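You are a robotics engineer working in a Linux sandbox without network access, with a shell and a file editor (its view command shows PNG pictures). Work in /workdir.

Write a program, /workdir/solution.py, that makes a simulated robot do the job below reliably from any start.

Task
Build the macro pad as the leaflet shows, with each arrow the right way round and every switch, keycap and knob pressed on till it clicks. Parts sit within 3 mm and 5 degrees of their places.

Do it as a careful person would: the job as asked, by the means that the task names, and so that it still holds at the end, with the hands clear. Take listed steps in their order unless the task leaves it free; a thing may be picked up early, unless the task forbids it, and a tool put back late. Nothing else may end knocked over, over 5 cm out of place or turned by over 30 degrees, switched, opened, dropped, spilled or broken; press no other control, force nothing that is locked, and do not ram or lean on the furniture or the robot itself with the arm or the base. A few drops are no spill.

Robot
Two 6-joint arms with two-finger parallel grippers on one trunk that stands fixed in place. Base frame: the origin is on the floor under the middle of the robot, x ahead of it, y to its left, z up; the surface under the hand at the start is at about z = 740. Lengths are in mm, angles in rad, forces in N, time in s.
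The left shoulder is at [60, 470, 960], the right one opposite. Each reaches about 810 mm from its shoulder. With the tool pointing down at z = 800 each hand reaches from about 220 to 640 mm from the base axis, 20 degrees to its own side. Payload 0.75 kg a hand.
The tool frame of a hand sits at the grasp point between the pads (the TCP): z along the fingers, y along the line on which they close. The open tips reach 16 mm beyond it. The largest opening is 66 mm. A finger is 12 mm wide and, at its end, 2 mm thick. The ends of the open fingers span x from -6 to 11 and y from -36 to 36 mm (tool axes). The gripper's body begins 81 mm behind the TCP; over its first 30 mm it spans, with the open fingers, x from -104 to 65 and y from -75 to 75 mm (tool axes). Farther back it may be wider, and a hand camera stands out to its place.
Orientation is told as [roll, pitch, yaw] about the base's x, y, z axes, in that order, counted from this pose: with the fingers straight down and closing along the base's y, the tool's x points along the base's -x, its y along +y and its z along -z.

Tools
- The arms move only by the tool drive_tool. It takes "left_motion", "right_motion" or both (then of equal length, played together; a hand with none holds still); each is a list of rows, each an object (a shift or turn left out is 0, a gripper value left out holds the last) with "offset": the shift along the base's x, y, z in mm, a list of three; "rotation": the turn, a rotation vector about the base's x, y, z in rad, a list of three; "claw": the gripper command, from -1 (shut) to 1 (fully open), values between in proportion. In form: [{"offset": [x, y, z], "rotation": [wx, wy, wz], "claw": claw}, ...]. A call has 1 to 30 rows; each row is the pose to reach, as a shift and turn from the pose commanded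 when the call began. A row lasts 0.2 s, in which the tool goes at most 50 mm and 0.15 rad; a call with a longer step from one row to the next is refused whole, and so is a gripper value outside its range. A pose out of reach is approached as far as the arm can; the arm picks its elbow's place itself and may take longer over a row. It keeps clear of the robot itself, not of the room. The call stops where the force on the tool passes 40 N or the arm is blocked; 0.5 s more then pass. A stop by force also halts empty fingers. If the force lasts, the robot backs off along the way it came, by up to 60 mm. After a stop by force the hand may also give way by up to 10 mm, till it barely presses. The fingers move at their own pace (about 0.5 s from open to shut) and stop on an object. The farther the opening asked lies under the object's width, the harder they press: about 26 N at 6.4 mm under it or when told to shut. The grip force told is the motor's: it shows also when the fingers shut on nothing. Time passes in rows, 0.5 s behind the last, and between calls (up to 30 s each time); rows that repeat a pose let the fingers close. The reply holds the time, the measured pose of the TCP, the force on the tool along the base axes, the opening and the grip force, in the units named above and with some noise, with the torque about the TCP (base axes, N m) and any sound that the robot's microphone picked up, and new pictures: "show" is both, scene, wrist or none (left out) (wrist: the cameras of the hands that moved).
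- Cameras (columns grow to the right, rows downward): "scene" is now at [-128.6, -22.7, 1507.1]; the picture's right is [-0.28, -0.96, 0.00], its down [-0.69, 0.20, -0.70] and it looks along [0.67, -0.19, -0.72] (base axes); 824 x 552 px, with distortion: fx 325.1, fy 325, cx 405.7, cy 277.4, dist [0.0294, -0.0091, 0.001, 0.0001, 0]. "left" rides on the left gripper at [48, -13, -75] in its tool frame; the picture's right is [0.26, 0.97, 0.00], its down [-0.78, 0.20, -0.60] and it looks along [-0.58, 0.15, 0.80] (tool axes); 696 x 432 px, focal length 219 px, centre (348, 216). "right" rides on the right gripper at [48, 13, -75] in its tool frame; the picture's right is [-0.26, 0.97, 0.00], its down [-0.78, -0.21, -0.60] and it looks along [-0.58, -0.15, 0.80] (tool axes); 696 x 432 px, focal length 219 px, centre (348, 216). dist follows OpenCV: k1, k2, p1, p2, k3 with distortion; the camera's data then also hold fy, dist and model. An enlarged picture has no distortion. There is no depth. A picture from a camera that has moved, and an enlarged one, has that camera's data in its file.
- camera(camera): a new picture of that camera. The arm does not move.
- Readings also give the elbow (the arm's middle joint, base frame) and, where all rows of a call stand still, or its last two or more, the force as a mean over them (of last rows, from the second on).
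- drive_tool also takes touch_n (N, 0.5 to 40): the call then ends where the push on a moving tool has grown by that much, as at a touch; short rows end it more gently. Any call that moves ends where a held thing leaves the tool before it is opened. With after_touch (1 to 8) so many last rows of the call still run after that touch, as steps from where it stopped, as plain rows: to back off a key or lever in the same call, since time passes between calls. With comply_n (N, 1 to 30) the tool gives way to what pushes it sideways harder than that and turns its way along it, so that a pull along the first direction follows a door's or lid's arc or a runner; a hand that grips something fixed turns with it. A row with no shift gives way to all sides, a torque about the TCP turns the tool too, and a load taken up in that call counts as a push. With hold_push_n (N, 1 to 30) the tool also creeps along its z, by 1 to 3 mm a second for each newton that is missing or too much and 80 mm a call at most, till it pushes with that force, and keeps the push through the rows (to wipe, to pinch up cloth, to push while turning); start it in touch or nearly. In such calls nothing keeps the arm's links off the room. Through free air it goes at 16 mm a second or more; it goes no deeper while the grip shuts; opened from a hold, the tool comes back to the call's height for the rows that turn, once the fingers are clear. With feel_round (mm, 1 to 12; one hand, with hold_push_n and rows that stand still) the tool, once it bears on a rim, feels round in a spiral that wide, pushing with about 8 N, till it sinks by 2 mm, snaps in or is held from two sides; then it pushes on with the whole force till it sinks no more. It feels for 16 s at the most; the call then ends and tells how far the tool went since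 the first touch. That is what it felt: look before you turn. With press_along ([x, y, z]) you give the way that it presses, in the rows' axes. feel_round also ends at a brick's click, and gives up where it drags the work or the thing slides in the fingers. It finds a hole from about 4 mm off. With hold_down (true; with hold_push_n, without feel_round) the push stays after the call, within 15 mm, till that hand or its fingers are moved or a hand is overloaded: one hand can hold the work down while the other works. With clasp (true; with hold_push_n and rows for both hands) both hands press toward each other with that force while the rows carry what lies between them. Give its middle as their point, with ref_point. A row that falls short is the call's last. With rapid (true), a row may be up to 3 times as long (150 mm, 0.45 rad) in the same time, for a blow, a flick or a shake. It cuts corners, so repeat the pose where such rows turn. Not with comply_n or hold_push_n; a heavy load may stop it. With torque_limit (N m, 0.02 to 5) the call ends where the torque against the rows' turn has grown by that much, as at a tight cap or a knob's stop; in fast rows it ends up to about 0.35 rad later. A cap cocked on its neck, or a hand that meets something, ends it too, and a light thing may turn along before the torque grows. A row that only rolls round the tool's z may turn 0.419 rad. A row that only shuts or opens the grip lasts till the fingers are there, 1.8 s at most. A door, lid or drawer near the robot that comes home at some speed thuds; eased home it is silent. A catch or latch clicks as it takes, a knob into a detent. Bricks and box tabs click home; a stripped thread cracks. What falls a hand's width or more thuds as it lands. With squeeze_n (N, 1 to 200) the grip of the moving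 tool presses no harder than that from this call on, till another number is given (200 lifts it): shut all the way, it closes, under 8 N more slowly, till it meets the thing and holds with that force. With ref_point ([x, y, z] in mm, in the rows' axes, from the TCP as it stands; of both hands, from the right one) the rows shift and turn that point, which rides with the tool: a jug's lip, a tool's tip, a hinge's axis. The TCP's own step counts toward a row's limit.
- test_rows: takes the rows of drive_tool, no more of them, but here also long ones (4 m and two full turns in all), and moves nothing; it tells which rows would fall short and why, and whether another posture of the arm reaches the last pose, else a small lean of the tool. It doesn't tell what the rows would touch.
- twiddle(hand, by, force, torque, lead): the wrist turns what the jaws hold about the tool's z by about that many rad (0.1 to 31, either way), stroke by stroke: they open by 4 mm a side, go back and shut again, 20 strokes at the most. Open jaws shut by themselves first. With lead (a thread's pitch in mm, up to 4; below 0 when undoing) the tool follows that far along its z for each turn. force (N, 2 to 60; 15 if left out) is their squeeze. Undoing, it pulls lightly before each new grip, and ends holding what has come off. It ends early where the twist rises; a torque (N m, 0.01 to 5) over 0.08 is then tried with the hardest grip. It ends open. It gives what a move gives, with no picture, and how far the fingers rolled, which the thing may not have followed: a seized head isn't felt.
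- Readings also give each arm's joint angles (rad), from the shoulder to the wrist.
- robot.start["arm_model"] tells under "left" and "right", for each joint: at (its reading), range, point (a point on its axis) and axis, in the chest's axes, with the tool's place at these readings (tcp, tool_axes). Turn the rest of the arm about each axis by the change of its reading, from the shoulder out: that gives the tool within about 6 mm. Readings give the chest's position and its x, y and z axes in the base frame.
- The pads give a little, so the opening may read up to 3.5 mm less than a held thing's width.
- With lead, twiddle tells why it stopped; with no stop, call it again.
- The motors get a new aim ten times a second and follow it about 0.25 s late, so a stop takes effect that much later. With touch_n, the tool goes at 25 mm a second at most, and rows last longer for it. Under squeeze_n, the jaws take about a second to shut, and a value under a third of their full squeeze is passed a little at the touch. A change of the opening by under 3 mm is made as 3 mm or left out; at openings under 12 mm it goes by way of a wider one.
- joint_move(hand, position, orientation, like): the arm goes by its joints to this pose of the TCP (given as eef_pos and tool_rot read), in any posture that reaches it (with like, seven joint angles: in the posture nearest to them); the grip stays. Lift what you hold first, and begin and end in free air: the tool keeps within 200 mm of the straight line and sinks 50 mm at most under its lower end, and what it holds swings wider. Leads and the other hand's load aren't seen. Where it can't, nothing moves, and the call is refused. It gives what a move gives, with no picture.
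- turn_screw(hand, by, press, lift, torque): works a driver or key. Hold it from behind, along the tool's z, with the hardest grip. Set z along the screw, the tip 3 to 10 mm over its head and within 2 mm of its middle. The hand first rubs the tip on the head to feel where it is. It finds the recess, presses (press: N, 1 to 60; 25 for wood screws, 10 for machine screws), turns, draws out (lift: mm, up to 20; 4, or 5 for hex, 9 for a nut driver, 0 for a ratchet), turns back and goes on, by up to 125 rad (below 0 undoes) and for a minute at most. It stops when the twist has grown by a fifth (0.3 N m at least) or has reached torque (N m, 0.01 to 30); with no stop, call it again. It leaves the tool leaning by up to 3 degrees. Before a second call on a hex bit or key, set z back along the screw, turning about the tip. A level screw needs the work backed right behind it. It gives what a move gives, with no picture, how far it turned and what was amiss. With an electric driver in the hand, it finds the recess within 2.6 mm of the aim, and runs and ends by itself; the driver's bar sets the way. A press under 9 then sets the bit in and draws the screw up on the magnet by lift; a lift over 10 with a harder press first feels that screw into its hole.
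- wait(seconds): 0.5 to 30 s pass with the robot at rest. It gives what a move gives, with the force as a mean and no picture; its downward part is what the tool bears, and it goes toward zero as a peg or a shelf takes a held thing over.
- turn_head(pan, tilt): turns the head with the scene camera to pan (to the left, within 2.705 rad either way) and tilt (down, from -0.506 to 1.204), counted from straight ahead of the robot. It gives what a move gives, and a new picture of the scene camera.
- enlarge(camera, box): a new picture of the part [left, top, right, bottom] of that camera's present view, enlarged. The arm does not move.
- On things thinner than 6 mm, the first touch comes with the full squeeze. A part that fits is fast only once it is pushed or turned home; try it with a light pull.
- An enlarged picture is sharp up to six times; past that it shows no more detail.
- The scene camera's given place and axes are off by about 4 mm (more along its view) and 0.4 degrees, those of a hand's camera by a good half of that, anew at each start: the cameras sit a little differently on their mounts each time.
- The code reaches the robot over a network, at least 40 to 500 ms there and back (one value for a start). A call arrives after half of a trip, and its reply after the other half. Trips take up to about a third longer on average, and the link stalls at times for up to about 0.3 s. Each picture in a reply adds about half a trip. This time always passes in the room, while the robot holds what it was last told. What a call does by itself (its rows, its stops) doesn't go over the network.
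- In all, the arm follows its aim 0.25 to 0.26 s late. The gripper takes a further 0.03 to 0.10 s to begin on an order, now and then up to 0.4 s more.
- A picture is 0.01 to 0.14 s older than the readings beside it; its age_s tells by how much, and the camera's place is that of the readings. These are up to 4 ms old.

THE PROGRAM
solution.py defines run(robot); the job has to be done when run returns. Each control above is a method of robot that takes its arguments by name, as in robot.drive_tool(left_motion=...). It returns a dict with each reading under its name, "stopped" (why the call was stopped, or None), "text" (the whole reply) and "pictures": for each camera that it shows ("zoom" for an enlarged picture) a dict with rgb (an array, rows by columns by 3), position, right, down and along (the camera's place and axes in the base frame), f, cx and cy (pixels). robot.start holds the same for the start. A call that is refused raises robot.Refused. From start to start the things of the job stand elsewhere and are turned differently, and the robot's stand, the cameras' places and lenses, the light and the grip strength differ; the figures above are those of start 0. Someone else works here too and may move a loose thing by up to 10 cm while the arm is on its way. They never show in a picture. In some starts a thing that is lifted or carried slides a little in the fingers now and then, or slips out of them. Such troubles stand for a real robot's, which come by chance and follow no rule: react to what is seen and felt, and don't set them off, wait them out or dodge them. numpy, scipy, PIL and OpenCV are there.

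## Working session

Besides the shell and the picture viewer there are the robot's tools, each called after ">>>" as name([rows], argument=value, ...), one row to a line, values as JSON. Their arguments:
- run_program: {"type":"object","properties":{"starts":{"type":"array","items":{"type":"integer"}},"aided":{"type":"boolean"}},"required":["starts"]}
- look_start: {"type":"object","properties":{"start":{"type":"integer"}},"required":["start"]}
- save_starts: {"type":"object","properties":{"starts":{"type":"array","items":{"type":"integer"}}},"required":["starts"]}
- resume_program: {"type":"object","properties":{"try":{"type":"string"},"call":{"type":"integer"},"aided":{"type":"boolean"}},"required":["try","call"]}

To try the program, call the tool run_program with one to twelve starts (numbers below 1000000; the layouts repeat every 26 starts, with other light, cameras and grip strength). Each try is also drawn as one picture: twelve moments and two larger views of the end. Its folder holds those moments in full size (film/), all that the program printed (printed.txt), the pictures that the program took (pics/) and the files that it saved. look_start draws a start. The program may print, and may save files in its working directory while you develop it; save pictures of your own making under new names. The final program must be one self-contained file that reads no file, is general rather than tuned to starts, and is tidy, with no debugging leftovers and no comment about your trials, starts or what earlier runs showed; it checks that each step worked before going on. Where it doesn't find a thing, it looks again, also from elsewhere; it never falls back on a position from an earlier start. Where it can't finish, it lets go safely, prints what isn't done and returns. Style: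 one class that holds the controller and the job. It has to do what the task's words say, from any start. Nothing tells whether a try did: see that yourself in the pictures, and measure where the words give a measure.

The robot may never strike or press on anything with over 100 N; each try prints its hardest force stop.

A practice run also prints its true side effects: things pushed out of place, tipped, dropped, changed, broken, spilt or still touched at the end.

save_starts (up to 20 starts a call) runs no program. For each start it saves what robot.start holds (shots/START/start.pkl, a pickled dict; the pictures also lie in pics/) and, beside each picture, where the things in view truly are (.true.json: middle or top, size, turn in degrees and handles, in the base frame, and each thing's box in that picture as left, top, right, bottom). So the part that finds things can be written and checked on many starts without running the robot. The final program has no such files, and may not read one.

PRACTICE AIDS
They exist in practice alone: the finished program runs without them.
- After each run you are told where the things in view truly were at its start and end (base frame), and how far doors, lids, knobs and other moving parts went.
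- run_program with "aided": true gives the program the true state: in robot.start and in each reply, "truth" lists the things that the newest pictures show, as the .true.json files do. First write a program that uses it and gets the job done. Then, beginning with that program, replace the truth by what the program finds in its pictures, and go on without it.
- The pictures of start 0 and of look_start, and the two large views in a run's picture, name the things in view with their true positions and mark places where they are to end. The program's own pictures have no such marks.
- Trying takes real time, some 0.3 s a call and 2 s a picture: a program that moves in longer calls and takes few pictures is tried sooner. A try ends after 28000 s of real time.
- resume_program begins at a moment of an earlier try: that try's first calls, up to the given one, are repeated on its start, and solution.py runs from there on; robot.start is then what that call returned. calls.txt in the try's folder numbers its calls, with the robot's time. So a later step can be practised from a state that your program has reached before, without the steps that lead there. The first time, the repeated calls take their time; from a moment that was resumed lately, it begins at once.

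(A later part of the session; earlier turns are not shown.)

```bash
cd /workdir; cat e22.py; wc -l src/*.py; ls runs | tail -5
```

```text
class XQ(XP):
    "lays the plate in again and again"
    N=9;k0=0
    def lay_in(s,h):
        if h.load is s.plate:
            s.k0+=1;f=(0.0,0.5,1.0)[s.k0%3];globals()['CORNER_FORCE']=f;s.pending=f
        super().lay_in(h)
    def count_in(s,t):
        if t is not s.plate: super().count_in(t)
    def check_laid(s,h,t):
        r=super().check_laid(h,t)
        if t is s.plate and getattr(s,'pending',None) is not None:
            g=deg(gap(np.eye(4),inverse(s.pad.frame@t.seat)@t.frame));log('TRIAL',s.pending,g);s.pending=None
            if s.k0>=s.N: s.tries=[];raise StopIteration
        return r
    def survey(s,*a):
        if s.k0==0 or s.pad.frame is None or s.plate.frame is None: return super().survey(*a)
        s.station=s.pad.frame
    def finish(s): pass
   114 src/a_geom.py
   160 src/b_shapes.py
   274 src/c_fit.py
    63 src/d_arm.py
   211 src/e_scene.py
   145 src/f_plan.py
   587 src/m_core.py
   212 src/n_plan.py
   389 src/o_job.py
  2155 total
046_start227
046_start228
046_start229
046_start230
046_start231
```

>>> run_program(starts=[240,241,242,243,244,245,246,247,248,249,250,251], aided=true)

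```text
start 240: the program ran to its end; ended at 421 s after 248 calls; force stops 0; side effects: none; picture: runs/047_start240/film.png
truly, at the start (base frame, mm): macro pad case middle [474.0, 110.0, 750.0], turned 139.0 degrees; keypad circuit board middle [333.0, 302.0, 761.0], turned -162.0 degrees; switch plate middle [337.0, -58.0, 756.0], turned -90.0 degrees; red keycap middle [528.0, -36.0, 746.0], turned 158.0 degrees; key switch middle [392.0, 219.0, 748.0], turned -61.0 degrees; orange keycap middle [472.0, -25.0, 746.0], turned -103.0 degrees; key switch middle [401.0, 329.0, 748.0], turned -61.0 degrees; yellow keycap middle [586.0, -42.0, 746.0], turned -135.0 degrees; key switch middle [467.0, 213.0, 748.0], turned -108.0 degrees; green keycap middle [342.0, 34.0, 746.0], turned -69.0 degrees; key switch middle [585.0, 195.0, 748.0], turned -109.0 degrees; blue keycap middle [472.0, -64.0, 746.0], turned 86.0 degrees; key switch middle [584.0, 156.0, 748.0], turned -82.0 degrees; purple keycap middle [419.0, -103.0, 746.0], turned -77.0 degrees; gold knob middle [474.0, 306.0, 748.0], turned 146.0 degrees; silver knob middle [655.0, -104.0, 748.0], turned -54.0 degrees
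truly, at the end (base frame, mm): macro pad case middle [405.0, 108.0, 750.0], turned 40.0 degrees; keypad circuit board middle [404.0, 110.0, 761.0], turned 40.0 degrees; switch plate middle [403.0, 110.0, 756.0], turned 40.0 degrees; key switch middle [357.0, 304.0, 748.0], turned -60.0 degrees; red keycap middle [528.0, -36.0, 746.0], turned 158.0 degrees; key switch middle [392.0, 219.0, 748.0], turned -61.0 degrees; orange keycap middle [472.0, -25.0, 746.0], turned -103.0 degrees; key switch middle [401.0, 329.0, 748.0], turned -61.0 degrees; yellow keycap middle [586.0, -42.0, 746.0], turned -135.0 degrees; key switch middle [467.0, 213.0, 748.0], turned -108.0 degrees; green keycap middle [342.0, 34.0, 746.0], turned -69.0 degrees; key switch middle [585.0, 195.0, 748.0], turned -109.0 degrees; blue keycap middle [472.0, -64.0, 746.0], turned 86.0 degrees; purple keycap middle [419.0, -103.0, 746.0], turned -77.0 degrees; gold knob middle [474.0, 306.0, 748.0], turned 146.0 degrees; silver knob middle [655.0, -104.0, 748.0], turned -54.0 degrees
 real 746

start 241: the program ran to its end; ended at 391 s after 241 calls; force stops 0; side effects: none; picture: runs/047_start241/film.png
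truly, at the start (base frame, mm): macro pad case middle [470.0, 109.0, 750.0], turned 169.0 degrees; keypad circuit board middle [338.0, 306.0, 749.0], turned 147.0 degrees; switch plate middle [328.0, 59.0, 756.0], turned -87.0 degrees; key switch middle [462.0, 189.0, 748.0], turned -84.0 degrees; red keycap middle [521.0, -12.0, 746.0], turned -81.0 degrees; key switch middle [382.0, 211.0, 748.0], turned -127.0 degrees; orange keycap middle [471.0, -14.0, 746.0], turned -30.0 degrees; key switch middle [439.0, 283.0, 748.0], turned -110.0 degrees; yellow keycap middle [415.0, -25.0, 746.0], turned -67.0 degrees; key switch middle [579.0, 239.0, 748.0], turned -78.0 degrees; green keycap middle [459.0, 28.0, 746.0], turned 129.0 degrees; key switch middle [488.0, 275.0, 748.0], turned -121.0 degrees; blue keycap middle [512.0, -97.0, 746.0], turned -91.0 degrees; key switch middle [478.0, 237.0, 748.0], turned -80.0 degrees; purple keycap middle [366.0, -108.0, 746.0], turned 160.0 degrees; gold knob middle [567.0, 296.0, 748.0], turned -112.0 degrees
truly, at the end (base frame, mm): macro pad case middle [469.0, 115.0, 750.0], turned 168.0 degrees; keypad circuit board middle [469.0, 112.0, 761.0], turned 168.0 degrees; switch plate middle [464.0, 98.0, 763.0], turned 152.0 degrees; key switch middle [462.0, 189.0, 748.0], turned -84.0 degrees; red keycap middle [521.0, -12.0, 746.0], turned -81.0 degrees; key switch middle [382.0, 211.0, 748.0], turned -127.0 degrees; orange keycap middle [471.0, -14.0, 746.0], turned -30.0 degrees; key switch middle [439.0, 283.0, 748.0], turned -110.0 degrees; yellow keycap middle [415.0, -25.0, 746.0], turned -67.0 degrees; key switch middle [579.0, 239.0, 748.0], turned -78.0 degrees; green keycap middle [457.0, 14.0, 746.0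], turned 130.0 degrees; key switch middle [488.0, 275.0, 748.0], turned -121.0 degrees; blue keycap middle [512.0, -97.0, 746.0], turned -91.0 degrees; key switch middle [478.0, 237.0, 748.0], turned -80.0 degrees; purple keycap middle [366.0, -108.0, 746.0], turned 160.0 degrees; gold knob middle [567.0, 296.0, 748.0], turned -112.0 degrees
Trouble: stopped in row 17 (left hand): the held thing left the tool; the commanded pose is now the measured one
Trouble: stopped in row 6 (left hand): the held thing left the tool; the commanded pose is now the measured one
Trouble: stopped in row 4 (left hand): the held thing left the tool; the commanded pose is now the measured one
 real 706

start 242: the program ran to its end; ended at 489 s after 272 calls; force stops 0; side effects: none; picture: runs/047_start242/film.png
truly, at the start (base frame, mm): macro pad case middle [509.0, 13.0, 750.0], turned -56.0 degrees; keypad circuit board middle [336.0, 199.0, 760.0], turned 179.0 degrees; switch plate middle [318.0, -128.0, 756.0], turned -112.0 degrees; key switch middle [321.0, 185.0, 748.0], turned -49.0 degrees; red keycap middle [623.0, -69.0, 746.0], turned 158.0 degrees; key switch middle [367.0, 14.0, 748.0], turned -67.0 degrees; orange keycap middle [456.0, -107.0, 746.0], turned 65.0 degrees; key switch middle [394.0, 55.0, 748.0], turned -68.0 degrees; yellow keycap middle [468.0, -159.0, 746.0], turned -23.0 degrees; key switch middle [445.0, 137.0, 748.0], turned -58.0 degrees; green keycap middle [418.0, -151.0, 746.0], turned -120.0 degrees; key switch middle [428.0, 180.0, 748.0], turned -57.0 degrees; blue keycap middle [525.0, -96.0, 746.0], turned 48.0 degrees; key switch middle [610.0, 25.0, 748.0], turned -58.0 degrees; purple keycap middle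 [412.0, -245.0, 746.0], turned 139.0 degrees; gold knob middle [600.0, 147.0, 748.0], turned 149.0 degrees
truly, at the end (base frame, mm): macro pad case middle [403.0, -49.0, 750.0], turned -10.0 degrees; keypad circuit board middle [404.0, -46.0, 761.0], turned -10.0 degrees; switch plate middle [404.0, -46.0, 756.0], turned -10.0 degrees; key switch middle [322.0, 184.0, 748.0], turned -49.0 degrees; red keycap middle [623.0, -69.0, 746.0], turned 158.0 degrees; key switch middle [399.0, -100.0, 748.0], turned -110.0 degrees; orange keycap middle [456.0, -107.0, 746.0], turned 65.0 degrees; key switch middle [304.0, -19.0, 748.0], turned -59.0 degrees; yellow keycap middle [468.0, -159.0, 746.0], turned -23.0 degrees; key switch middle [445.0, 137.0, 748.0], turned -58.0 degrees; green keycap middle [418.0, -151.0, 746.0], turned -120.0 degrees; key switch middle [428.0, 180.0, 748.0], turned -57.0 degrees; blue keycap middle [525.0, -96.0, 746.0], turned 48.0 degrees; key switch middle [610.0, 25.0, 748.0], turned -58.0 degrees; purple keycap middle [412.0, -245.0, 746.0], turned 139.0 degrees; gold knob middle [600.0, 147.0, 748.0], turned 149.0 degrees
 real 877

start 243: the program ran to its end; ended at 532 s after 273 calls; force stops 0; side effects: none; picture: runs/047_start243/film.png
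truly, at the start (base frame, mm): macro pad case middle [521.0, -10.0, 750.0], turned 76.0 degrees; keypad circuit board middle [366.0, 130.0, 762.0], turned -26.0 degrees; switch plate middle [330.0, -85.0, 756.0], turned -90.0 degrees; red keycap middle [418.0, -52.0, 746.0], turned -71.0 degrees; key switch middle [378.0, 92.0, 748.0], turned -93.0 degrees; orange keycap middle [477.0, -134.0, 746.0], turned -162.0 degrees; key switch middle [430.0, 142.0, 748.0], turned -92.0 degrees; yellow keycap middle [476.0, -222.0, 746.0], turned 152.0 degrees; key switch middle [428.0, 92.0, 748.0], turned -92.0 degrees; green keycap middle [384.0, 34.0, 746.0], turned 142.0 degrees; key switch middle [596.0, 184.0, 748.0], turned -97.0 degrees; blue keycap middle [523.0, -163.0, 746.0], turned -73.0 degrees; key switch middle [541.0, 152.0, 748.0], turned -55.0 degrees; purple keycap middle [322.0, -200.0, 746.0], turned -121.0 degrees; gold knob middle [586.0, 107.0, 748.0], turned 170.0 degrees; silver knob middle [626.0, -146.0, 748.0], turned -97.0 degrees
truly, at the end (base frame, mm): macro pad case middle [437.0, 13.0, 750.0], turned -33.0 degrees; keypad circuit board middle [439.0, 14.0, 761.0], turned -33.0 degrees; switch plate middle [439.0, 14.0, 756.0], turned -33.0 degrees; key switch middle [379.0, 144.0, 748.0], turned -91.0 degrees; red keycap middle [344.0, 45.0, 746.0], turned -107.0 degrees; key switch middle [378.0, 92.0, 748.0], turned -93.0 degrees; orange keycap middle [477.0, -134.0, 746.0], turned -162.0 degrees; key switch middle [430.0, 142.0, 748.0], turned -92.0 degrees; yellow keycap middle [476.0, -222.0, 746.0], turned 152.0 degrees; key switch middle [428.0, 92.0, 748.0], turned -92.0 degrees; green keycap middle [338.0, 140.0, 746.0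], turned -87.0 degrees; key switch middle [596.0, 184.0, 748.0], turned -97.0 degrees; blue keycap middle [523.0, -163.0, 746.0], turned -73.0 degrees; key switch middle [541.0, 152.0, 748.0], turned -55.0 degrees; purple keycap middle [322.0, -200.0, 746.0], turned -121.0 degrees; gold knob middle [586.0, 107.0, 748.0], turned 170.0 degrees
 real 864

start 244: the program ran to its end; ended at 352 s after 231 calls; force stops 0; side effects: none; picture: runs/047_start244/film.png
truly, at the start (base frame, mm): macro pad case middle [460.0, 56.0, 750.0], turned -85.0 degrees; keypad circuit board middle [586.0, 59.0, 749.0], turned -104.0 degrees; switch plate middle [297.0, -69.0, 756.0], turned -96.0 degrees; key switch middle [410.0, 241.0, 748.0], turned -128.0 degrees; red keycap middle [520.0, -107.0, 746.0], turned -96.0 degrees; key switch middle [329.0, 50.0, 748.0], turned -96.0 degrees; orange keycap middle [473.0, -72.0, 746.0], turned 39.0 degrees; key switch middle [412.0, 180.0, 748.0], turned -95.0 degrees; yellow keycap middle [448.0, -179.0, 746.0], turned 1.0 degrees; key switch middle [469.0, 225.0, 748.0], turned -103.0 degrees; green keycap middle [385.0, -82.0, 746.0], turned -8.0 degrees; key switch middle [539.0, 224.0, 748.0], turned -104.0 degrees; blue keycap middle [510.0, -150.0, 746.0], turned -47.0 degrees; key switch middle [545.0, 172.0, 748.0], turned -87.0 degrees; purple keycap middle [458.0, -130.0, 746.0], turned -94.0 degrees; gold knob middle [593.0, 190.0, 748.0], turned 55.0 degrees
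truly, at the end (base frame, mm): macro pad case middle [432.0, 71.0, 750.0], turned -81.0 degrees; keypad circuit board middle [435.0, 71.0, 761.0], turned -81.0 degrees; switch plate middle [434.0, 71.0, 756.0], turned -81.0 degrees; key switch middle [410.0, 241.0, 748.0], turned -128.0 degrees; red keycap middle [520.0, -107.0, 746.0], turned -96.0 degrees; key switch middle [329.0, 50.0, 748.0], turned -96.0 degrees; orange keycap middle [473.0, -72.0, 746.0], turned 39.0 degrees; key switch middle [412.0, 180.0, 748.0], turned -95.0 degrees; yellow keycap middle [448.0, -179.0, 746.0], turned 1.0 degrees; key switch middle [469.0, 225.0, 748.0], turned -103.0 degrees; green keycap middle [385.0, -82.0, 746.0], turned -8.0 degrees; key switch middle [539.0, 224.0, 748.0], turned -104.0 degrees; blue keycap middle [510.0, -150.0, 746.0], turned -47.0 degrees; key switch middle [545.0, 172.0, 748.0], turned -87.0 degrees; purple keycap middle [458.0, -130.0, 746.0], turned -94.0 degrees; gold knob middle [593.0, 190.0, 748.0], turned 55.0 degrees
Trouble: the case is not where it was
 real 681

start 245: the program ran to its end; ended at 458 s after 238 calls; force stops 0; side effects: none; picture: runs/047_start245/film.png
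truly, at the start (base frame, mm): macro pad case middle [507.0, 66.0, 750.0], turned 62.0 degrees; keypad circuit board middle [350.0, 201.0, 764.0], turned 8.0 degrees; switch plate middle [333.0, -49.0, 756.0], turned -73.0 degrees; key switch middle [405.0, 241.0, 748.0], turned -100.0 degrees; red keycap middle [578.0, -54.0, 746.0], turned 49.0 degrees; key switch middle [397.0, 192.0, 748.0], turned -100.0 degrees; orange keycap middle [413.0, 5.0, 746.0], turned 155.0 degrees; key switch middle [566.0, 234.0, 748.0], turned -127.0 degrees; yellow keycap middle [620.0, -39.0, 746.0], turned -83.0 degrees; key switch middle [398.0, 131.0, 748.0], turned -85.0 degrees; green keycap middle [332.0, 56.0, 746.0], turned -123.0 degrees; key switch middle [480.0, 232.0, 748.0], turned -114.0 degrees; blue keycap middle [443.0, -41.0, 746.0], turned -61.0 degrees; key switch middle [469.0, 281.0, 748.0], turned -72.0 degrees; purple keycap middle [428.0, -141.0, 746.0], turned -64.0 degrees; gold knob middle [625.0, 136.0, 748.0], turned 77.0 degrees
truly, at the end (base frame, mm): macro pad case middle [489.0, 173.0, 750.0], turned 14.0 degrees; keypad circuit board middle [488.0, 175.0, 761.0], turned 14.0 degrees; switch plate middle [490.0, 175.0, 760.0], turned 14.0 degrees; key switch middle [405.0, 241.0, 748.0], turned -100.0 degrees; red keycap middle [578.0, -54.0, 746.0], turned 49.0 degrees; key switch middle [394.0, 191.0, 748.0], turned -101.0 degrees; orange keycap middle [413.0, 5.0, 746.0], turned 155.0 degrees; key switch middle [566.0, 234.0, 748.0], turned -127.0 degrees; yellow keycap middle [620.0, -39.0, 746.0], turned -83.0 degrees; key switch middle [398.0, 131.0, 748.0], turned -85.0 degrees; green keycap middle [332.0, 56.0, 746.0], turned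 -123.0 degrees; key switch middle [480.0, 232.0, 748.0], turned -114.0 degrees; blue keycap middle [443.0, -41.0, 746.0], turned -61.0 degrees; key switch middle [469.0, 281.0, 748.0], turned -72.0 degrees; purple keycap middle [428.0, -141.0, 746.0], turned -64.0 degrees; gold knob middle [625.0, 136.0, 748.0], turned 77.0 degrees
 real 812

start 246: the program ran to its end; ended at 446 s after 254 calls; force stops 0; side effects: none; picture: runs/047_start246/film.png
truly, at the start (base frame, mm): macro pad case middle [535.0, 1.0, 750.0], turned -170.0 degrees; keypad circuit board middle [414.0, 39.0, 749.0], turned 91.0 degrees; switch plate middle [306.0, -40.0, 756.0], turned -93.0 degrees; key switch middle [349.0, 262.0, 748.0], turned -74.0 degrees; red keycap middle [538.0, -97.0, 746.0], turned -98.0 degrees; key switch middle [451.0, 95.0, 748.0], turned -93.0 degrees; orange keycap middle [424.0, -92.0, 746.0], turned 130.0 degrees; key switch middle [451.0, 136.0, 748.0], turned -69.0 degrees; yellow keycap middle [609.0, -119.0, 746.0], turned 37.0 degrees; key switch middle [610.0, 171.0, 748.0], turned -56.0 degrees; green keycap middle [466.0, -92.0, 746.0], turned 124.0 degrees; key switch middle [446.0, 265.0, 748.0], turned -116.0 degrees; blue keycap middle [369.0, -81.0, 746.0], turned -116.0 degrees; key switch middle [487.0, 130.0, 748.0], turned -122.0 degrees; purple keycap middle [387.0, -118.0, 746.0], turned 88.0 degrees; gold knob middle [624.0, 241.0, 748.0], turned -22.0 degrees
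truly, at the end (base frame, mm): macro pad case middle [399.0, 29.0, 750.0], turned 121.0 degrees; keypad circuit board middle [397.0, 27.0, 761.0], turned 121.0 degrees; switch plate middle [397.0, 27.0, 756.0], turned 121.0 degrees; key switch middle [349.0, 262.0, 748.0], turned -74.0 degrees; red keycap middle [538.0, -97.0, 746.0], turned -98.0 degrees; key switch middle [451.0, 95.0, 748.0], turned -93.0 degrees; orange keycap middle [424.0, -92.0, 746.0], turned 130.0 degrees; key switch middle [451.0, 136.0, 748.0], turned -69.0 degrees; yellow keycap middle [609.0, -119.0, 746.0], turned 37.0 degrees; key switch middle [610.0, 171.0, 748.0], turned -56.0 degrees; green keycap middle [466.0, -92.0, 746.0], turned 124.0 degrees; key switch middle [446.0, 265.0, 748.0], turned -116.0 degrees; blue keycap middle [369.0, -81.0, 746.0], turned -116.0 degrees; key switch middle [487.0, 130.0, 748.0], turned -122.0 degrees; purple keycap middle [387.0, -118.0, 746.0], turned 88.0 degrees; gold knob middle [624.0, 241.0, 748.0], turned -22.0 degrees
Trouble: the case is not where it was
 real 799

start 247: the program ran to its end; ended at 429 s after 247 calls; force stops 0; side effects: none; picture: runs/047_start247/film.png
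truly, at the start (base frame, mm): macro pad case middle [551.0, -79.0, 750.0], turned 107.0 degrees; keypad circuit board middle [381.0, 76.0, 759.0], turned 177.0 degrees; switch plate middle [318.0, -137.0, 756.0], turned -89.0 degrees; key switch middle [414.0, 112.0, 748.0], turned -84.0 degrees; red keycap middle [598.0, -198.0, 746.0], turned -97.0 degrees; orange keycap middle [435.0, -94.0, 746.0], turned -43.0 degrees; key switch middle [462.0, -46.0, 748.0], turned -113.0 degrees; yellow keycap middle [476.0, -266.0, 746.0], turned -91.0 degrees; key switch middle [482.0, 31.0, 748.0], turned -112.0 degrees; green keycap middle [405.0, -186.0, 746.0], turned 92.0 degrees; key switch middle [394.0, 6.0, 748.0], turned -73.0 degrees; blue keycap middle [375.0, -221.0, 746.0], turned -86.0 degrees; key switch middle [560.0, 49.0, 748.0], turned -124.0 degrees; purple keycap middle [434.0, -135.0, 746.0], turned 142.0 degrees; gold knob middle [602.0, 100.0, 748.0], turned 115.0 degrees; silver knob middle [604.0, -263.0, 748.0], turned -90.0 degrees
truly, at the end (base frame, mm): macro pad case middle [477.0, -186.0, 750.0], turned 77.0 degrees; keypad circuit board middle [475.0, -185.0, 761.0], turned 77.0 degrees; switch plate middle [474.0, -186.0, 756.0], turned 77.0 degrees; key switch middle [414.0, 112.0, 748.0], turned -84.0 degrees; red keycap middle [598.0, -198.0, 746.0], turned -97.0 degrees; key switch middle [422.0, 62.0, 748.0], turned -84.0 degrees; orange keycap middle [435.0, -94.0, 746.0], turned -43.0 degrees; key switch middle [462.0, -46.0, 748.0], turned -113.0 degrees; yellow keycap middle [475.0, -268.0, 746.0], turned -94.0 degrees; key switch middle [482.0, 31.0, 748.0], turned -112.0 degrees; green keycap middle [405.0, -186.0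, 746.0], turned 92.0 degrees; key switch middle [394.0, 6.0, 748.0], turned -73.0 degrees; blue keycap middle [375.0, -221.0, 746.0], turned -86.0 degrees; key switch middle [560.0, 49.0, 748.0], turned -124.0 degrees; purple keycap middle [434.0, -135.0, 746.0], turned 142.0 degrees; gold knob middle [602.0, 100.0, 748.0], turned 115.0 degrees
Trouble: stopped in row 6 (right hand): the held thing left the tool; the commanded pose is now the measured one
 real 752

start 248: the program ran to its end; ended at 455 s after 254 calls; force stops 0; side effects: none; picture: runs/047_start248/film.png
truly, at the start (base frame, mm): macro pad case middle [461.0, -18.0, 750.0], turned -84.0 degrees; keypad circuit board middle [578.0, -54.0, 749.0], turned 119.0 degrees; switch plate middle [309.0, -46.0, 756.0], turned -107.0 degrees; key switch middle [275.0, 133.0, 748.0], turned -58.0 degrees; red keycap middle [542.0, -102.0, 746.0], turned -97.0 degrees; key switch middle [408.0, 152.0, 748.0], turned -125.0 degrees; orange keycap middle [473.0, -161.0, 746.0], turned -41.0 degrees; key switch middle [490.0, 79.0, 748.0], turned -94.0 degrees; yellow keycap middle [512.0, -224.0, 746.0], turned 78.0 degrees; key switch middle [384.0, 76.0, 748.0], turned -97.0 degrees; green keycap middle [392.0, -161.0, 746.0], turned -123.0 degrees; key switch middle [401.0, 202.0, 748.0], turned -64.0 degrees; blue keycap middle [465.0, -242.0, 746.0], turned -73.0 degrees; key switch middle [524.0, 133.0, 748.0], turned -116.0 degrees; purple keycap middle [289.0, -197.0, 746.0], turned -106.0 degrees; gold knob middle [589.0, 126.0, 748.0], turned -29.0 degrees
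truly, at the end (base frame, mm): macro pad case middle [380.0, -58.0, 750.0], turned -107.0 degrees; keypad circuit board middle [383.0, -59.0, 761.0], turned -107.0 degrees; switch plate middle [382.0, -58.0, 756.0], turned -107.0 degrees; key switch middle [275.0, 133.0, 748.0], turned -58.0 degrees; red keycap middle [542.0, -102.0, 746.0], turned -97.0 degrees; key switch middle [408.0, 152.0, 748.0], turned -125.0 degrees; orange keycap middle [473.0, -161.0, 746.0], turned -41.0 degrees; key switch middle [490.0, 79.0, 748.0], turned -94.0 degrees; yellow keycap middle [512.0, -224.0, 746.0], turned 78.0 degrees; key switch middle [384.0, 76.0, 748.0], turned -97.0 degrees; green keycap middle [392.0, -161.0, 746.0], turned -123.0 degrees; key switch middle [401.0, 202.0, 748.0], turned -64.0 degrees; blue keycap middle [465.0, -242.0, 746.0], turned -73.0 degrees; key switch middle [524.0, 133.0, 748.0], turned -116.0 degrees; purple keycap middle [289.0, -197.0, 746.0], turned -106.0 degrees; gold knob middle [589.0, 126.0, 748.0], turned -29.0 degrees
 real 791

start 249: the program ran to its end; ended at 427 s after 224 calls; force stops 0; side effects: none; picture: runs/047_start249/film.png
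truly, at the start (base frame, mm): macro pad case middle [443.0, 32.0, 750.0], turned 89.0 degrees; keypad circuit board middle [294.0, 167.0, 757.0], turned 95.0 degrees; switch plate middle [312.0, -114.0, 756.0], turned -103.0 degrees; key switch middle [400.0, 200.0, 748.0], turned -81.0 degrees; red keycap middle [471.0, -191.0, 746.0], turned 2.0 degrees; key switch middle [409.0, 147.0, 748.0], turned -56.0 degrees; orange keycap middle [370.0, 26.0, 746.0], turned 71.0 degrees; key switch middle [444.0, 205.0, 748.0], turned -100.0 degrees; yellow keycap middle [490.0, -95.0, 746.0], turned -156.0 degrees; key switch middle [541.0, 87.0, 748.0], turned -87.0 degrees; green keycap middle [408.0, -74.0, 746.0], turned 170.0 degrees; key switch middle [545.0, 181.0, 748.0], turned -101.0 degrees; blue keycap middle [573.0, -177.0, 746.0], turned -119.0 degrees; key switch middle [546.0, 144.0, 748.0], turned -76.0 degrees; purple keycap middle [384.0, -189.0, 746.0], turned 174.0 degrees; gold knob middle [586.0, 198.0, 748.0], turned 64.0 degrees
truly, at the end (base frame, mm): macro pad case middle [436.0, 38.0, 750.0], turned 89.0 degrees; keypad circuit board middle [433.0, 38.0, 761.0], turned 89.0 degrees; switch plate middle [433.0, 38.0, 756.0], turned 89.0 degrees; key switch middle [400.0, 200.0, 748.0], turned -81.0 degrees; red keycap middle [471.0, -191.0, 746.0], turned 2.0 degrees; key switch middle [409.0, 147.0, 748.0], turned -56.0 degrees; orange keycap middle [370.0, 26.0, 746.0], turned 71.0 degrees; key switch middle [444.0, 205.0, 748.0], turned -100.0 degrees; yellow keycap middle [490.0, -95.0, 746.0], turned -156.0 degrees; key switch middle [541.0, 87.0, 748.0], turned -87.0 degrees; green keycap middle [408.0, -74.0, 746.0], turned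 170.0 degrees; key switch middle [545.0, 181.0, 748.0], turned -101.0 degrees; blue keycap middle [573.0, -177.0, 746.0], turned -119.0 degrees; key switch middle [546.0, 144.0, 748.0], turned -76.0 degrees; purple keycap middle [384.0, -189.0, 746.0], turned 174.0 degrees; gold knob middle [586.0, 198.0, 748.0], turned 64.0 degrees
Trouble: the case is not where it was
Trouble: the case is not where it was
 real 806

start 250: the program ran to its end; ended at 605 s after 299 calls; force stops 0; side effects: none; picture: runs/047_start250/film.png
truly, at the start (base frame, mm): macro pad case middle [528.0, -6.0, 750.0], turned 4.0 degrees; keypad circuit board middle [565.0, 82.0, 749.0], turned -177.0 degrees; switch plate middle [315.0, -53.0, 756.0], turned -113.0 degrees; key switch middle [454.0, 72.0, 748.0], turned -127.0 degrees; red keycap middle [499.0, -83.0, 746.0], turned -24.0 degrees; key switch middle [420.0, 34.0, 748.0], turned -110.0 degrees; orange keycap middle [554.0, -156.0, 746.0], turned 180.0 degrees; key switch middle [476.0, 217.0, 748.0], turned -64.0 degrees; yellow keycap middle [451.0, -145.0, 746.0], turned -95.0 degrees; key switch middle [390.0, 138.0, 748.0], turned -95.0 degrees; green keycap middle [445.0, -97.0, 746.0], turned -111.0 degrees; key switch middle [469.0, 144.0, 748.0], turned -59.0 degrees; blue keycap middle [387.0, -192.0, 746.0], turned 96.0 degrees; key switch middle [520.0, 180.0, 748.0], turned -102.0 degrees; purple keycap middle [512.0, -182.0, 746.0], turned 137.0 degrees; gold knob middle [611.0, 125.0, 748.0], turned 4.0 degrees
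truly, at the end (base frame, mm): macro pad case middle [387.0, -74.0, 750.0], turned 67.0 degrees; keypad circuit board middle [385.0, -74.0, 761.0], turned 67.0 degrees; switch plate middle [385.0, -73.0, 756.0], turned 67.0 degrees; key switch middle [454.0, 72.0, 748.0], turned -127.0 degrees; red keycap middle [460.0, -199.0, 746.0], turned -101.0 degrees; key switch middle [331.0, -153.0, 748.0], turned 159.0 degrees; orange keycap middle [554.0, -156.0, 746.0], turned 180.0 degrees; key switch middle [476.0, 217.0, 748.0], turned -64.0 degrees; yellow keycap middle [459.0, -150.0, 746.0], turned -112.0 degrees; key switch middle [390.0, 138.0, 748.0], turned -95.0 degrees; green keycap middle [386.0, -239.0, 746.0], turned 17.0 degrees; key switch middle [469.0, 144.0, 748.0], turned -59.0 degrees; blue keycap middle [387.0, -192.0, 746.0], turned 96.0 degrees; key switch middle [520.0, 180.0, 748.0], turned -102.0 degrees; purple keycap middle [512.0, -182.0, 746.0], turned 137.0 degrees; gold knob middle [611.0, 125.0, 748.0], turned 4.0 degrees
Trouble: stopped in row 14 (right hand): the held thing left the tool; the commanded pose is now the measured one
 real 1000

start 251: the program ran to its end; ended at 372 s after 235 calls; force stops 0; side effects: none; picture: runs/047_start251/film.png
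truly, at the start (base frame, mm): macro pad case middle [541.0, 188.0, 750.0], turned 178.0 degrees; keypad circuit board middle [351.0, 180.0, 759.0], turned -134.0 degrees; switch plate middle [354.0, 34.0, 756.0], turned -92.0 degrees; key switch middle [407.0, 293.0, 748.0], turned -65.0 degrees; red keycap middle [642.0, 115.0, 746.0], turned 106.0 degrees; key switch middle [471.0, 331.0, 748.0], turned -97.0 degrees; orange keycap middle [414.0, 36.0, 746.0], turned 39.0 degrees; key switch middle [573.0, 368.0, 748.0], turned -91.0 degrees; yellow keycap middle [547.0, -13.0, 746.0], turned 34.0 degrees; key switch middle [519.0, 300.0, 748.0], turned -89.0 degrees; green keycap middle [469.0, 0.0, 746.0], turned 7.0 degrees; key switch middle [499.0, 372.0, 748.0], turned -114.0 degrees; blue keycap middle [538.0, -58.0, 746.0], turned 173.0 degrees; key switch middle [583.0, 313.0, 748.0], turned -67.0 degrees; purple keycap middle [435.0, -65.0, 746.0], turned 94.0 degrees; gold knob middle [655.0, 255.0, 748.0], turned -94.0 degrees
truly, at the end (base frame, mm): macro pad case middle [544.0, 192.0, 750.0], turned 177.0 degrees; keypad circuit board middle [545.0, 189.0, 761.0], turned 177.0 degrees; switch plate middle [549.0, 185.0, 763.0], turned 177.0 degrees; key switch middle [407.0, 293.0, 748.0], turned -65.0 degrees; red keycap middle [642.0, 115.0, 746.0], turned 106.0 degrees; key switch middle [471.0, 331.0, 748.0], turned -97.0 degrees; orange keycap middle [411.0, 38.0, 746.0], turned 40.0 degrees; key switch middle [573.0, 368.0, 748.0], turned -91.0 degrees; yellow keycap middle [547.0, -13.0, 746.0], turned 34.0 degrees; key switch middle [519.0, 300.0, 748.0], turned -89.0 degrees; green keycap middle [469.0, 0.0, 746.0], turned 7.0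 degrees; key switch middle [499.0, 372.0, 748.0], turned -114.0 degrees; blue keycap middle [538.0, -58.0, 746.0], turned 173.0 degrees; key switch middle [583.0, 313.0, 748.0], turned -67.0 degrees; purple keycap middle [435.0, -65.0, 746.0], turned 94.0 degrees; gold knob middle [655.0, 255.0, 748.0], turned -94.0 degrees
Trouble: stopped in row 10 (left hand): the held thing left the tool; the commanded pose is now the measured one
 real 669
```

```bash
cd /workdir; for s in 240 241 242 243 244 245 246 247 248 249 250 251; do echo $s; grep -h TRIAL runs/047_start$s/log.txt | cut -c1-110; done
```

```text
240
TRIAL 0.5 [-0.4  0.  -0.4  0.3  0.   0. ]
TRIAL 1.0 [ 0.4  0.4 -0.5  0.  -0.1 -0. ]
TRIAL 0.0 [-0.3 -0.4 -0.6  0.1  0.1  0. ]
TRIAL 0.5 [-0.4 -0.2 -0.6  0.1  0.   0.1]
TRIAL 1.0 [ 0.3 -0.2 -0.5 -0.  -0.1  0. ]
TRIAL 0.0 [-0.4  0.4 -0.6 -0.  -0.1 -0. ]
TRIAL 0.5 [-0.4 -0.3 -0.7 -0.  -0.2  0. ]
TRIAL 1.0 [ 0.1  0.2 -0.4 -0.2 -0.1 -0. ]
TRIAL 0.0 [ 0.3  0.3 -0.6  0.  -0.3 -0.2]
241
TRIAL 0.5 [  7.   12.2   8.4 -15.6  -7.8  41.8]
TRIAL 1.0 [ 0.2 -0.  -0.3 -0.3 -0.3 -0.1]
TRIAL 0.0 [ 0.4 -0.2  0.1  0.  -0.2  0.3]
TRIAL 0.5 [ 0.3  0.  -0.3 -0.3  0.3  0.2]
TRIAL 1.0 [-0.3  0.2 -0.3 -0.2 -0.2  0.1]
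TRIAL 0.0 [-4.2  4.2  6.6 -0.1  0.1  0.2]
TRIAL 0.5 [-0.3  0.1 -0.4  0.   0.1  0.1]
TRIAL 1.0 [ 26.2  53.4  -2.4 -25.8   0.1  -0.3]
TRIAL 0.0 [  1.   14.8   5.9  -0.1   0.1 -16.8]
242
TRIAL 0.5 [ 0.3  0.4 -0.2  0.2 -0.1 -0. ]
TRIAL 1.0 [-0.2  0.3 -0.4  0.2 -0.2 -0. ]
TRIAL 0.0 [ 0.6  0.4 -0.4  0.3 -0.1  0. ]
TRIAL 0.5 [ 0.2  0.2 -0.2  0.3 -0.1 -0. ]
TRIAL 1.0 [ 0.4  0.1 -0.3  0.1 -0.1 -0.2]
TRIAL 0.0 [-0.2 -0.3 -0.5 -0.  -0.3  0. ]
TRIAL 0.5 [ 0.5  0.5 -0.5 -0.1 -0.3  0.1]
TRIAL 1.0 [ 0.2  0.1 -0.3  0.2 -0.2  0.3]
TRIAL 0.0 [ 0.5  0.2 -0.3  0.2 -0.  -0. ]
243
TRIAL 0.5 [ 0.5  0.2 -0.5  0.4 -0.1 -0.2]
TRIAL 1.0 [ 0.6  0.1 -0.4  0.2 -0.2 -0.1]
TRIAL 0.0 [ 0.5  0.1 -0.4  0.3 -0.2  0. ]
TRIAL 0.5 [ 0.2  0.5 -0.4  0.1 -0.1  0. ]
TRIAL 1.0 [ 0.3  0.4 -0.5  0.2 -0.1  0. ]
TRIAL 0.0 [ 0.5  0.2 -0.5  0.2 -0.2  0. ]
TRIAL 0.5 [-0.2 -0.4 -0.5  0.2 -0.2 -0. ]
TRIAL 1.0 [ 0.6  0.6 -0.5  0.3 -0.1  0. ]
TRIAL 0.0 [ 0.7 -0.2 -0.7  0.2 -0.   0.1]
244
TRIAL 0.5 [ 0.5  0.2 -0.4 -0.2 -0.1  0.2]
TRIAL 1.0 [ 0.2  0.3 -0.5 -0.2 -0.1  0.1]
TRIAL 0.5 [-0.3 -0.2 -0.4  0.1 -0.2 -0. ]
TRIAL 1.0 [ 0.3 -0.  -0.4  0.4 -0.1 -0.1]
TRIAL 0.0 [-0.2 -0.3 -0.7  0.7 -0.3 -0. ]
TRIAL 0.5 [-0.2  0.4 -0.7  0.7 -0.5 -0.1]
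TRIAL 1.0 [ 0.5 -0.  -0.5  0.6 -0.2  0. ]
TRIAL 0.0 [ 0.6 -0.1 -0.7  0.8  0.1  0.2]
245
TRIAL 0.5 [ 0.4 -0.3 -0.4 -0.1 -0.1  0.1]
TRIAL 1.0 [ 0.4 -0.3 -0.4 -0.2  0.2  0.1]
TRIAL 0.0 [ 1.9 -0.4  2.8  0.1 -3.1 -0. ]
TRIAL 0.5 [ 0.4 -0.3 -0.4 -0.2  0.  -0.1]
TRIAL 1.0 [ 0.3 -0.1 -0.5 -0.3 -0.1  0.1]
TRIAL 0.0 [ 1.7 -0.3  3.   0.2 -3.   0. ]
TRIAL 0.5 [ 0.5 -0.4 -0.4  0.  -0.3 -0.1]
TRIAL 1.0 [ 0.5 -0.3 -0.5 -0.1 -0.3 -0. ]
TRIAL 0.0 [ 1.7 -0.3  2.8  0.4 -3.1 -0.1]
246
TRIAL 0.5 [-0.3  0.4 -0.7 -0.3  0.1  0.1]
TRIAL 1.0 [ 0.3  0.2 -0.6 -0.5  0.1  0.1]
TRIAL 0.0 [ 0.6 -0.1  0.3 -0.6 -0.1  0.1]
TRIAL 0.5 [ 0.3  0.1 -0.4 -0.6  0.2  0.2]
TRIAL 1.0 [-0.5  0.4 -0.8 -0.7  0.1  0. ]
TRIAL 0.0 [-0.   0.3 -0.2 -0.8  0.1  0.1]
TRIAL 0.5 [ 0.4  0.2 -0.5 -0.6  0.3  0.1]
TRIAL 1.0 [ 0.2  0.1 -0.3 -0.7  0.1  0.2]
TRIAL 0.5 [-0.2  0.1 -0.5  0.2  0.1  0.1]
247
TRIAL 0.5 [-0.5  0.5 -0.7 -0.  -0.1 -0. ]
TRIAL 1.0 [ 0.5  0.2 -0.3 -0.1  0.1  0.1]
TRIAL 0.0 [ 0.6  0.2 -0.2 -0.3  0.4  0. ]
TRIAL 0.5 [-0.2  0.2 -0.3 -0.4  0.1 -0. ]
TRIAL 1.0 [ 0.5 -0.4 -0.5 -0.  -0.2  0.1]
TRIAL 0.0 [ 0.1  0.3 -0.5 -0.5  0.1  0.1]
TRIAL 0.5 [ 0.  -0.3 -0.6 -0.1 -0.1  0.2]
TRIAL 1.0 [-0.5  0.3 -0.5 -0.2 -0.1  0. ]
TRIAL 0.0 [-0.4  0.4 -0.6 -0.3 -0.2  0. ]
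248
TRIAL 0.5 [ 0.4 -0.4 -0.6  0.2  0.1  0. ]
TRIAL 1.0 [-0.4 -0.3 -0.5  0.1  0.  -0. ]
TRIAL 0.0 [-0.3  0.4 -0.4  0.1  0.2  0.1]
TRIAL 0.5 [-0.3 -0.2 -0.3  0.3 -0.   0.1]
TRIAL 1.0 [-0.4 -0.3 -0.5  0.1  0.1  0.1]
TRIAL 0.0 [-0.3  0.5 -0.6  0.   0.2  0.1]
TRIAL 0.5 [ 0.4 -0.2 -0.6  0.1  0.  -0. ]
TRIAL 1.0 [-0.3  0.4 -0.6  0.1  0.   0. ]
TRIAL 0.0 [-0.2 -0.4 -0.4  0.1  0.   0. ]
249
TRIAL 0.5 [ 0.2 -0.2 -0.2  0.1 -0.4 -0.1]
TRIAL 1.0 [-0.4 -0.2 -0.1  0.4  0.1 -0.2]
TRIAL 0.0 [-0.5 -0.4 -0.2  0.2  0.2  0. ]
TRIAL 1.0 [-0.2  0.5 -0.5 -0.3  0.2  0.1]
TRIAL 0.0 [-0.5 -0.3 -0.3 -0.4  0.1 -0. ]
TRIAL 0.5 [ 0.1  0.3 -0.6 -0.7  0.1  0.1]
TRIAL 0.0 [ 0.   0.2 -0.5 -0.1  0.1 -0. ]
250
TRIAL 0.5 [ -9.6 -55.5  -2.   25.5   0.    0. ]
TRIAL 1.0 [-0.2  0.2 -0.2  0.2 -0.1 -0. ]
TRIAL 0.0 [-0.3 -0.  -0.5  0.3 -0.3  0.3]
TRIAL 0.5 [-0.3 -0.1 -0.4  0.3 -0.2  0. ]
TRIAL 1.0 [ 1.7 -0.   2.9 -0.  -3.2  0.5]
TRIAL 0.0 [ 0.3 -0.3 -0.6  0.2  0.  -0. ]
TRIAL 0.5 [ 0.5  0.2 -0.3  0.2 -0.2  0. ]
TRIAL 1.0 [ 0.3 -0.3 -0.4 -0.4 -0.3  0.2]
TRIAL 0.0 [ 0.4 -0.5 -0.4 -0.5 -0.1  0.1]
251
TRIAL 0.5 [135.1 123.1  -5.    2.6  -9.1  55.5]
TRIAL 1.0 [-0.3  0.4 -0.3 -0.1 -0.1  0. ]
TRIAL 0.0 [-0.1  3.7  5.7  2.   0.1  1. ]
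TRIAL 0.5 [-0.1 -0.3 -0.2  0.3  0.1 -0.1]
TRIAL 1.0 [-0.4 -0.  -0.4  0.  -0.1  0. ]
TRIAL 0.0 [-3.6  3.3  6.2  2.8  1.4 -0.9]
TRIAL 0.5 [ 0.5  0.3 -0.3  0.4  0.1 -0. ]
TRIAL 1.0 [-0.3  0.4 -0.3  0.3  0.  -0.1]
TRIAL 0.0 [-4.6  4.3  6.8  0.2  0.1 -0.3]
```

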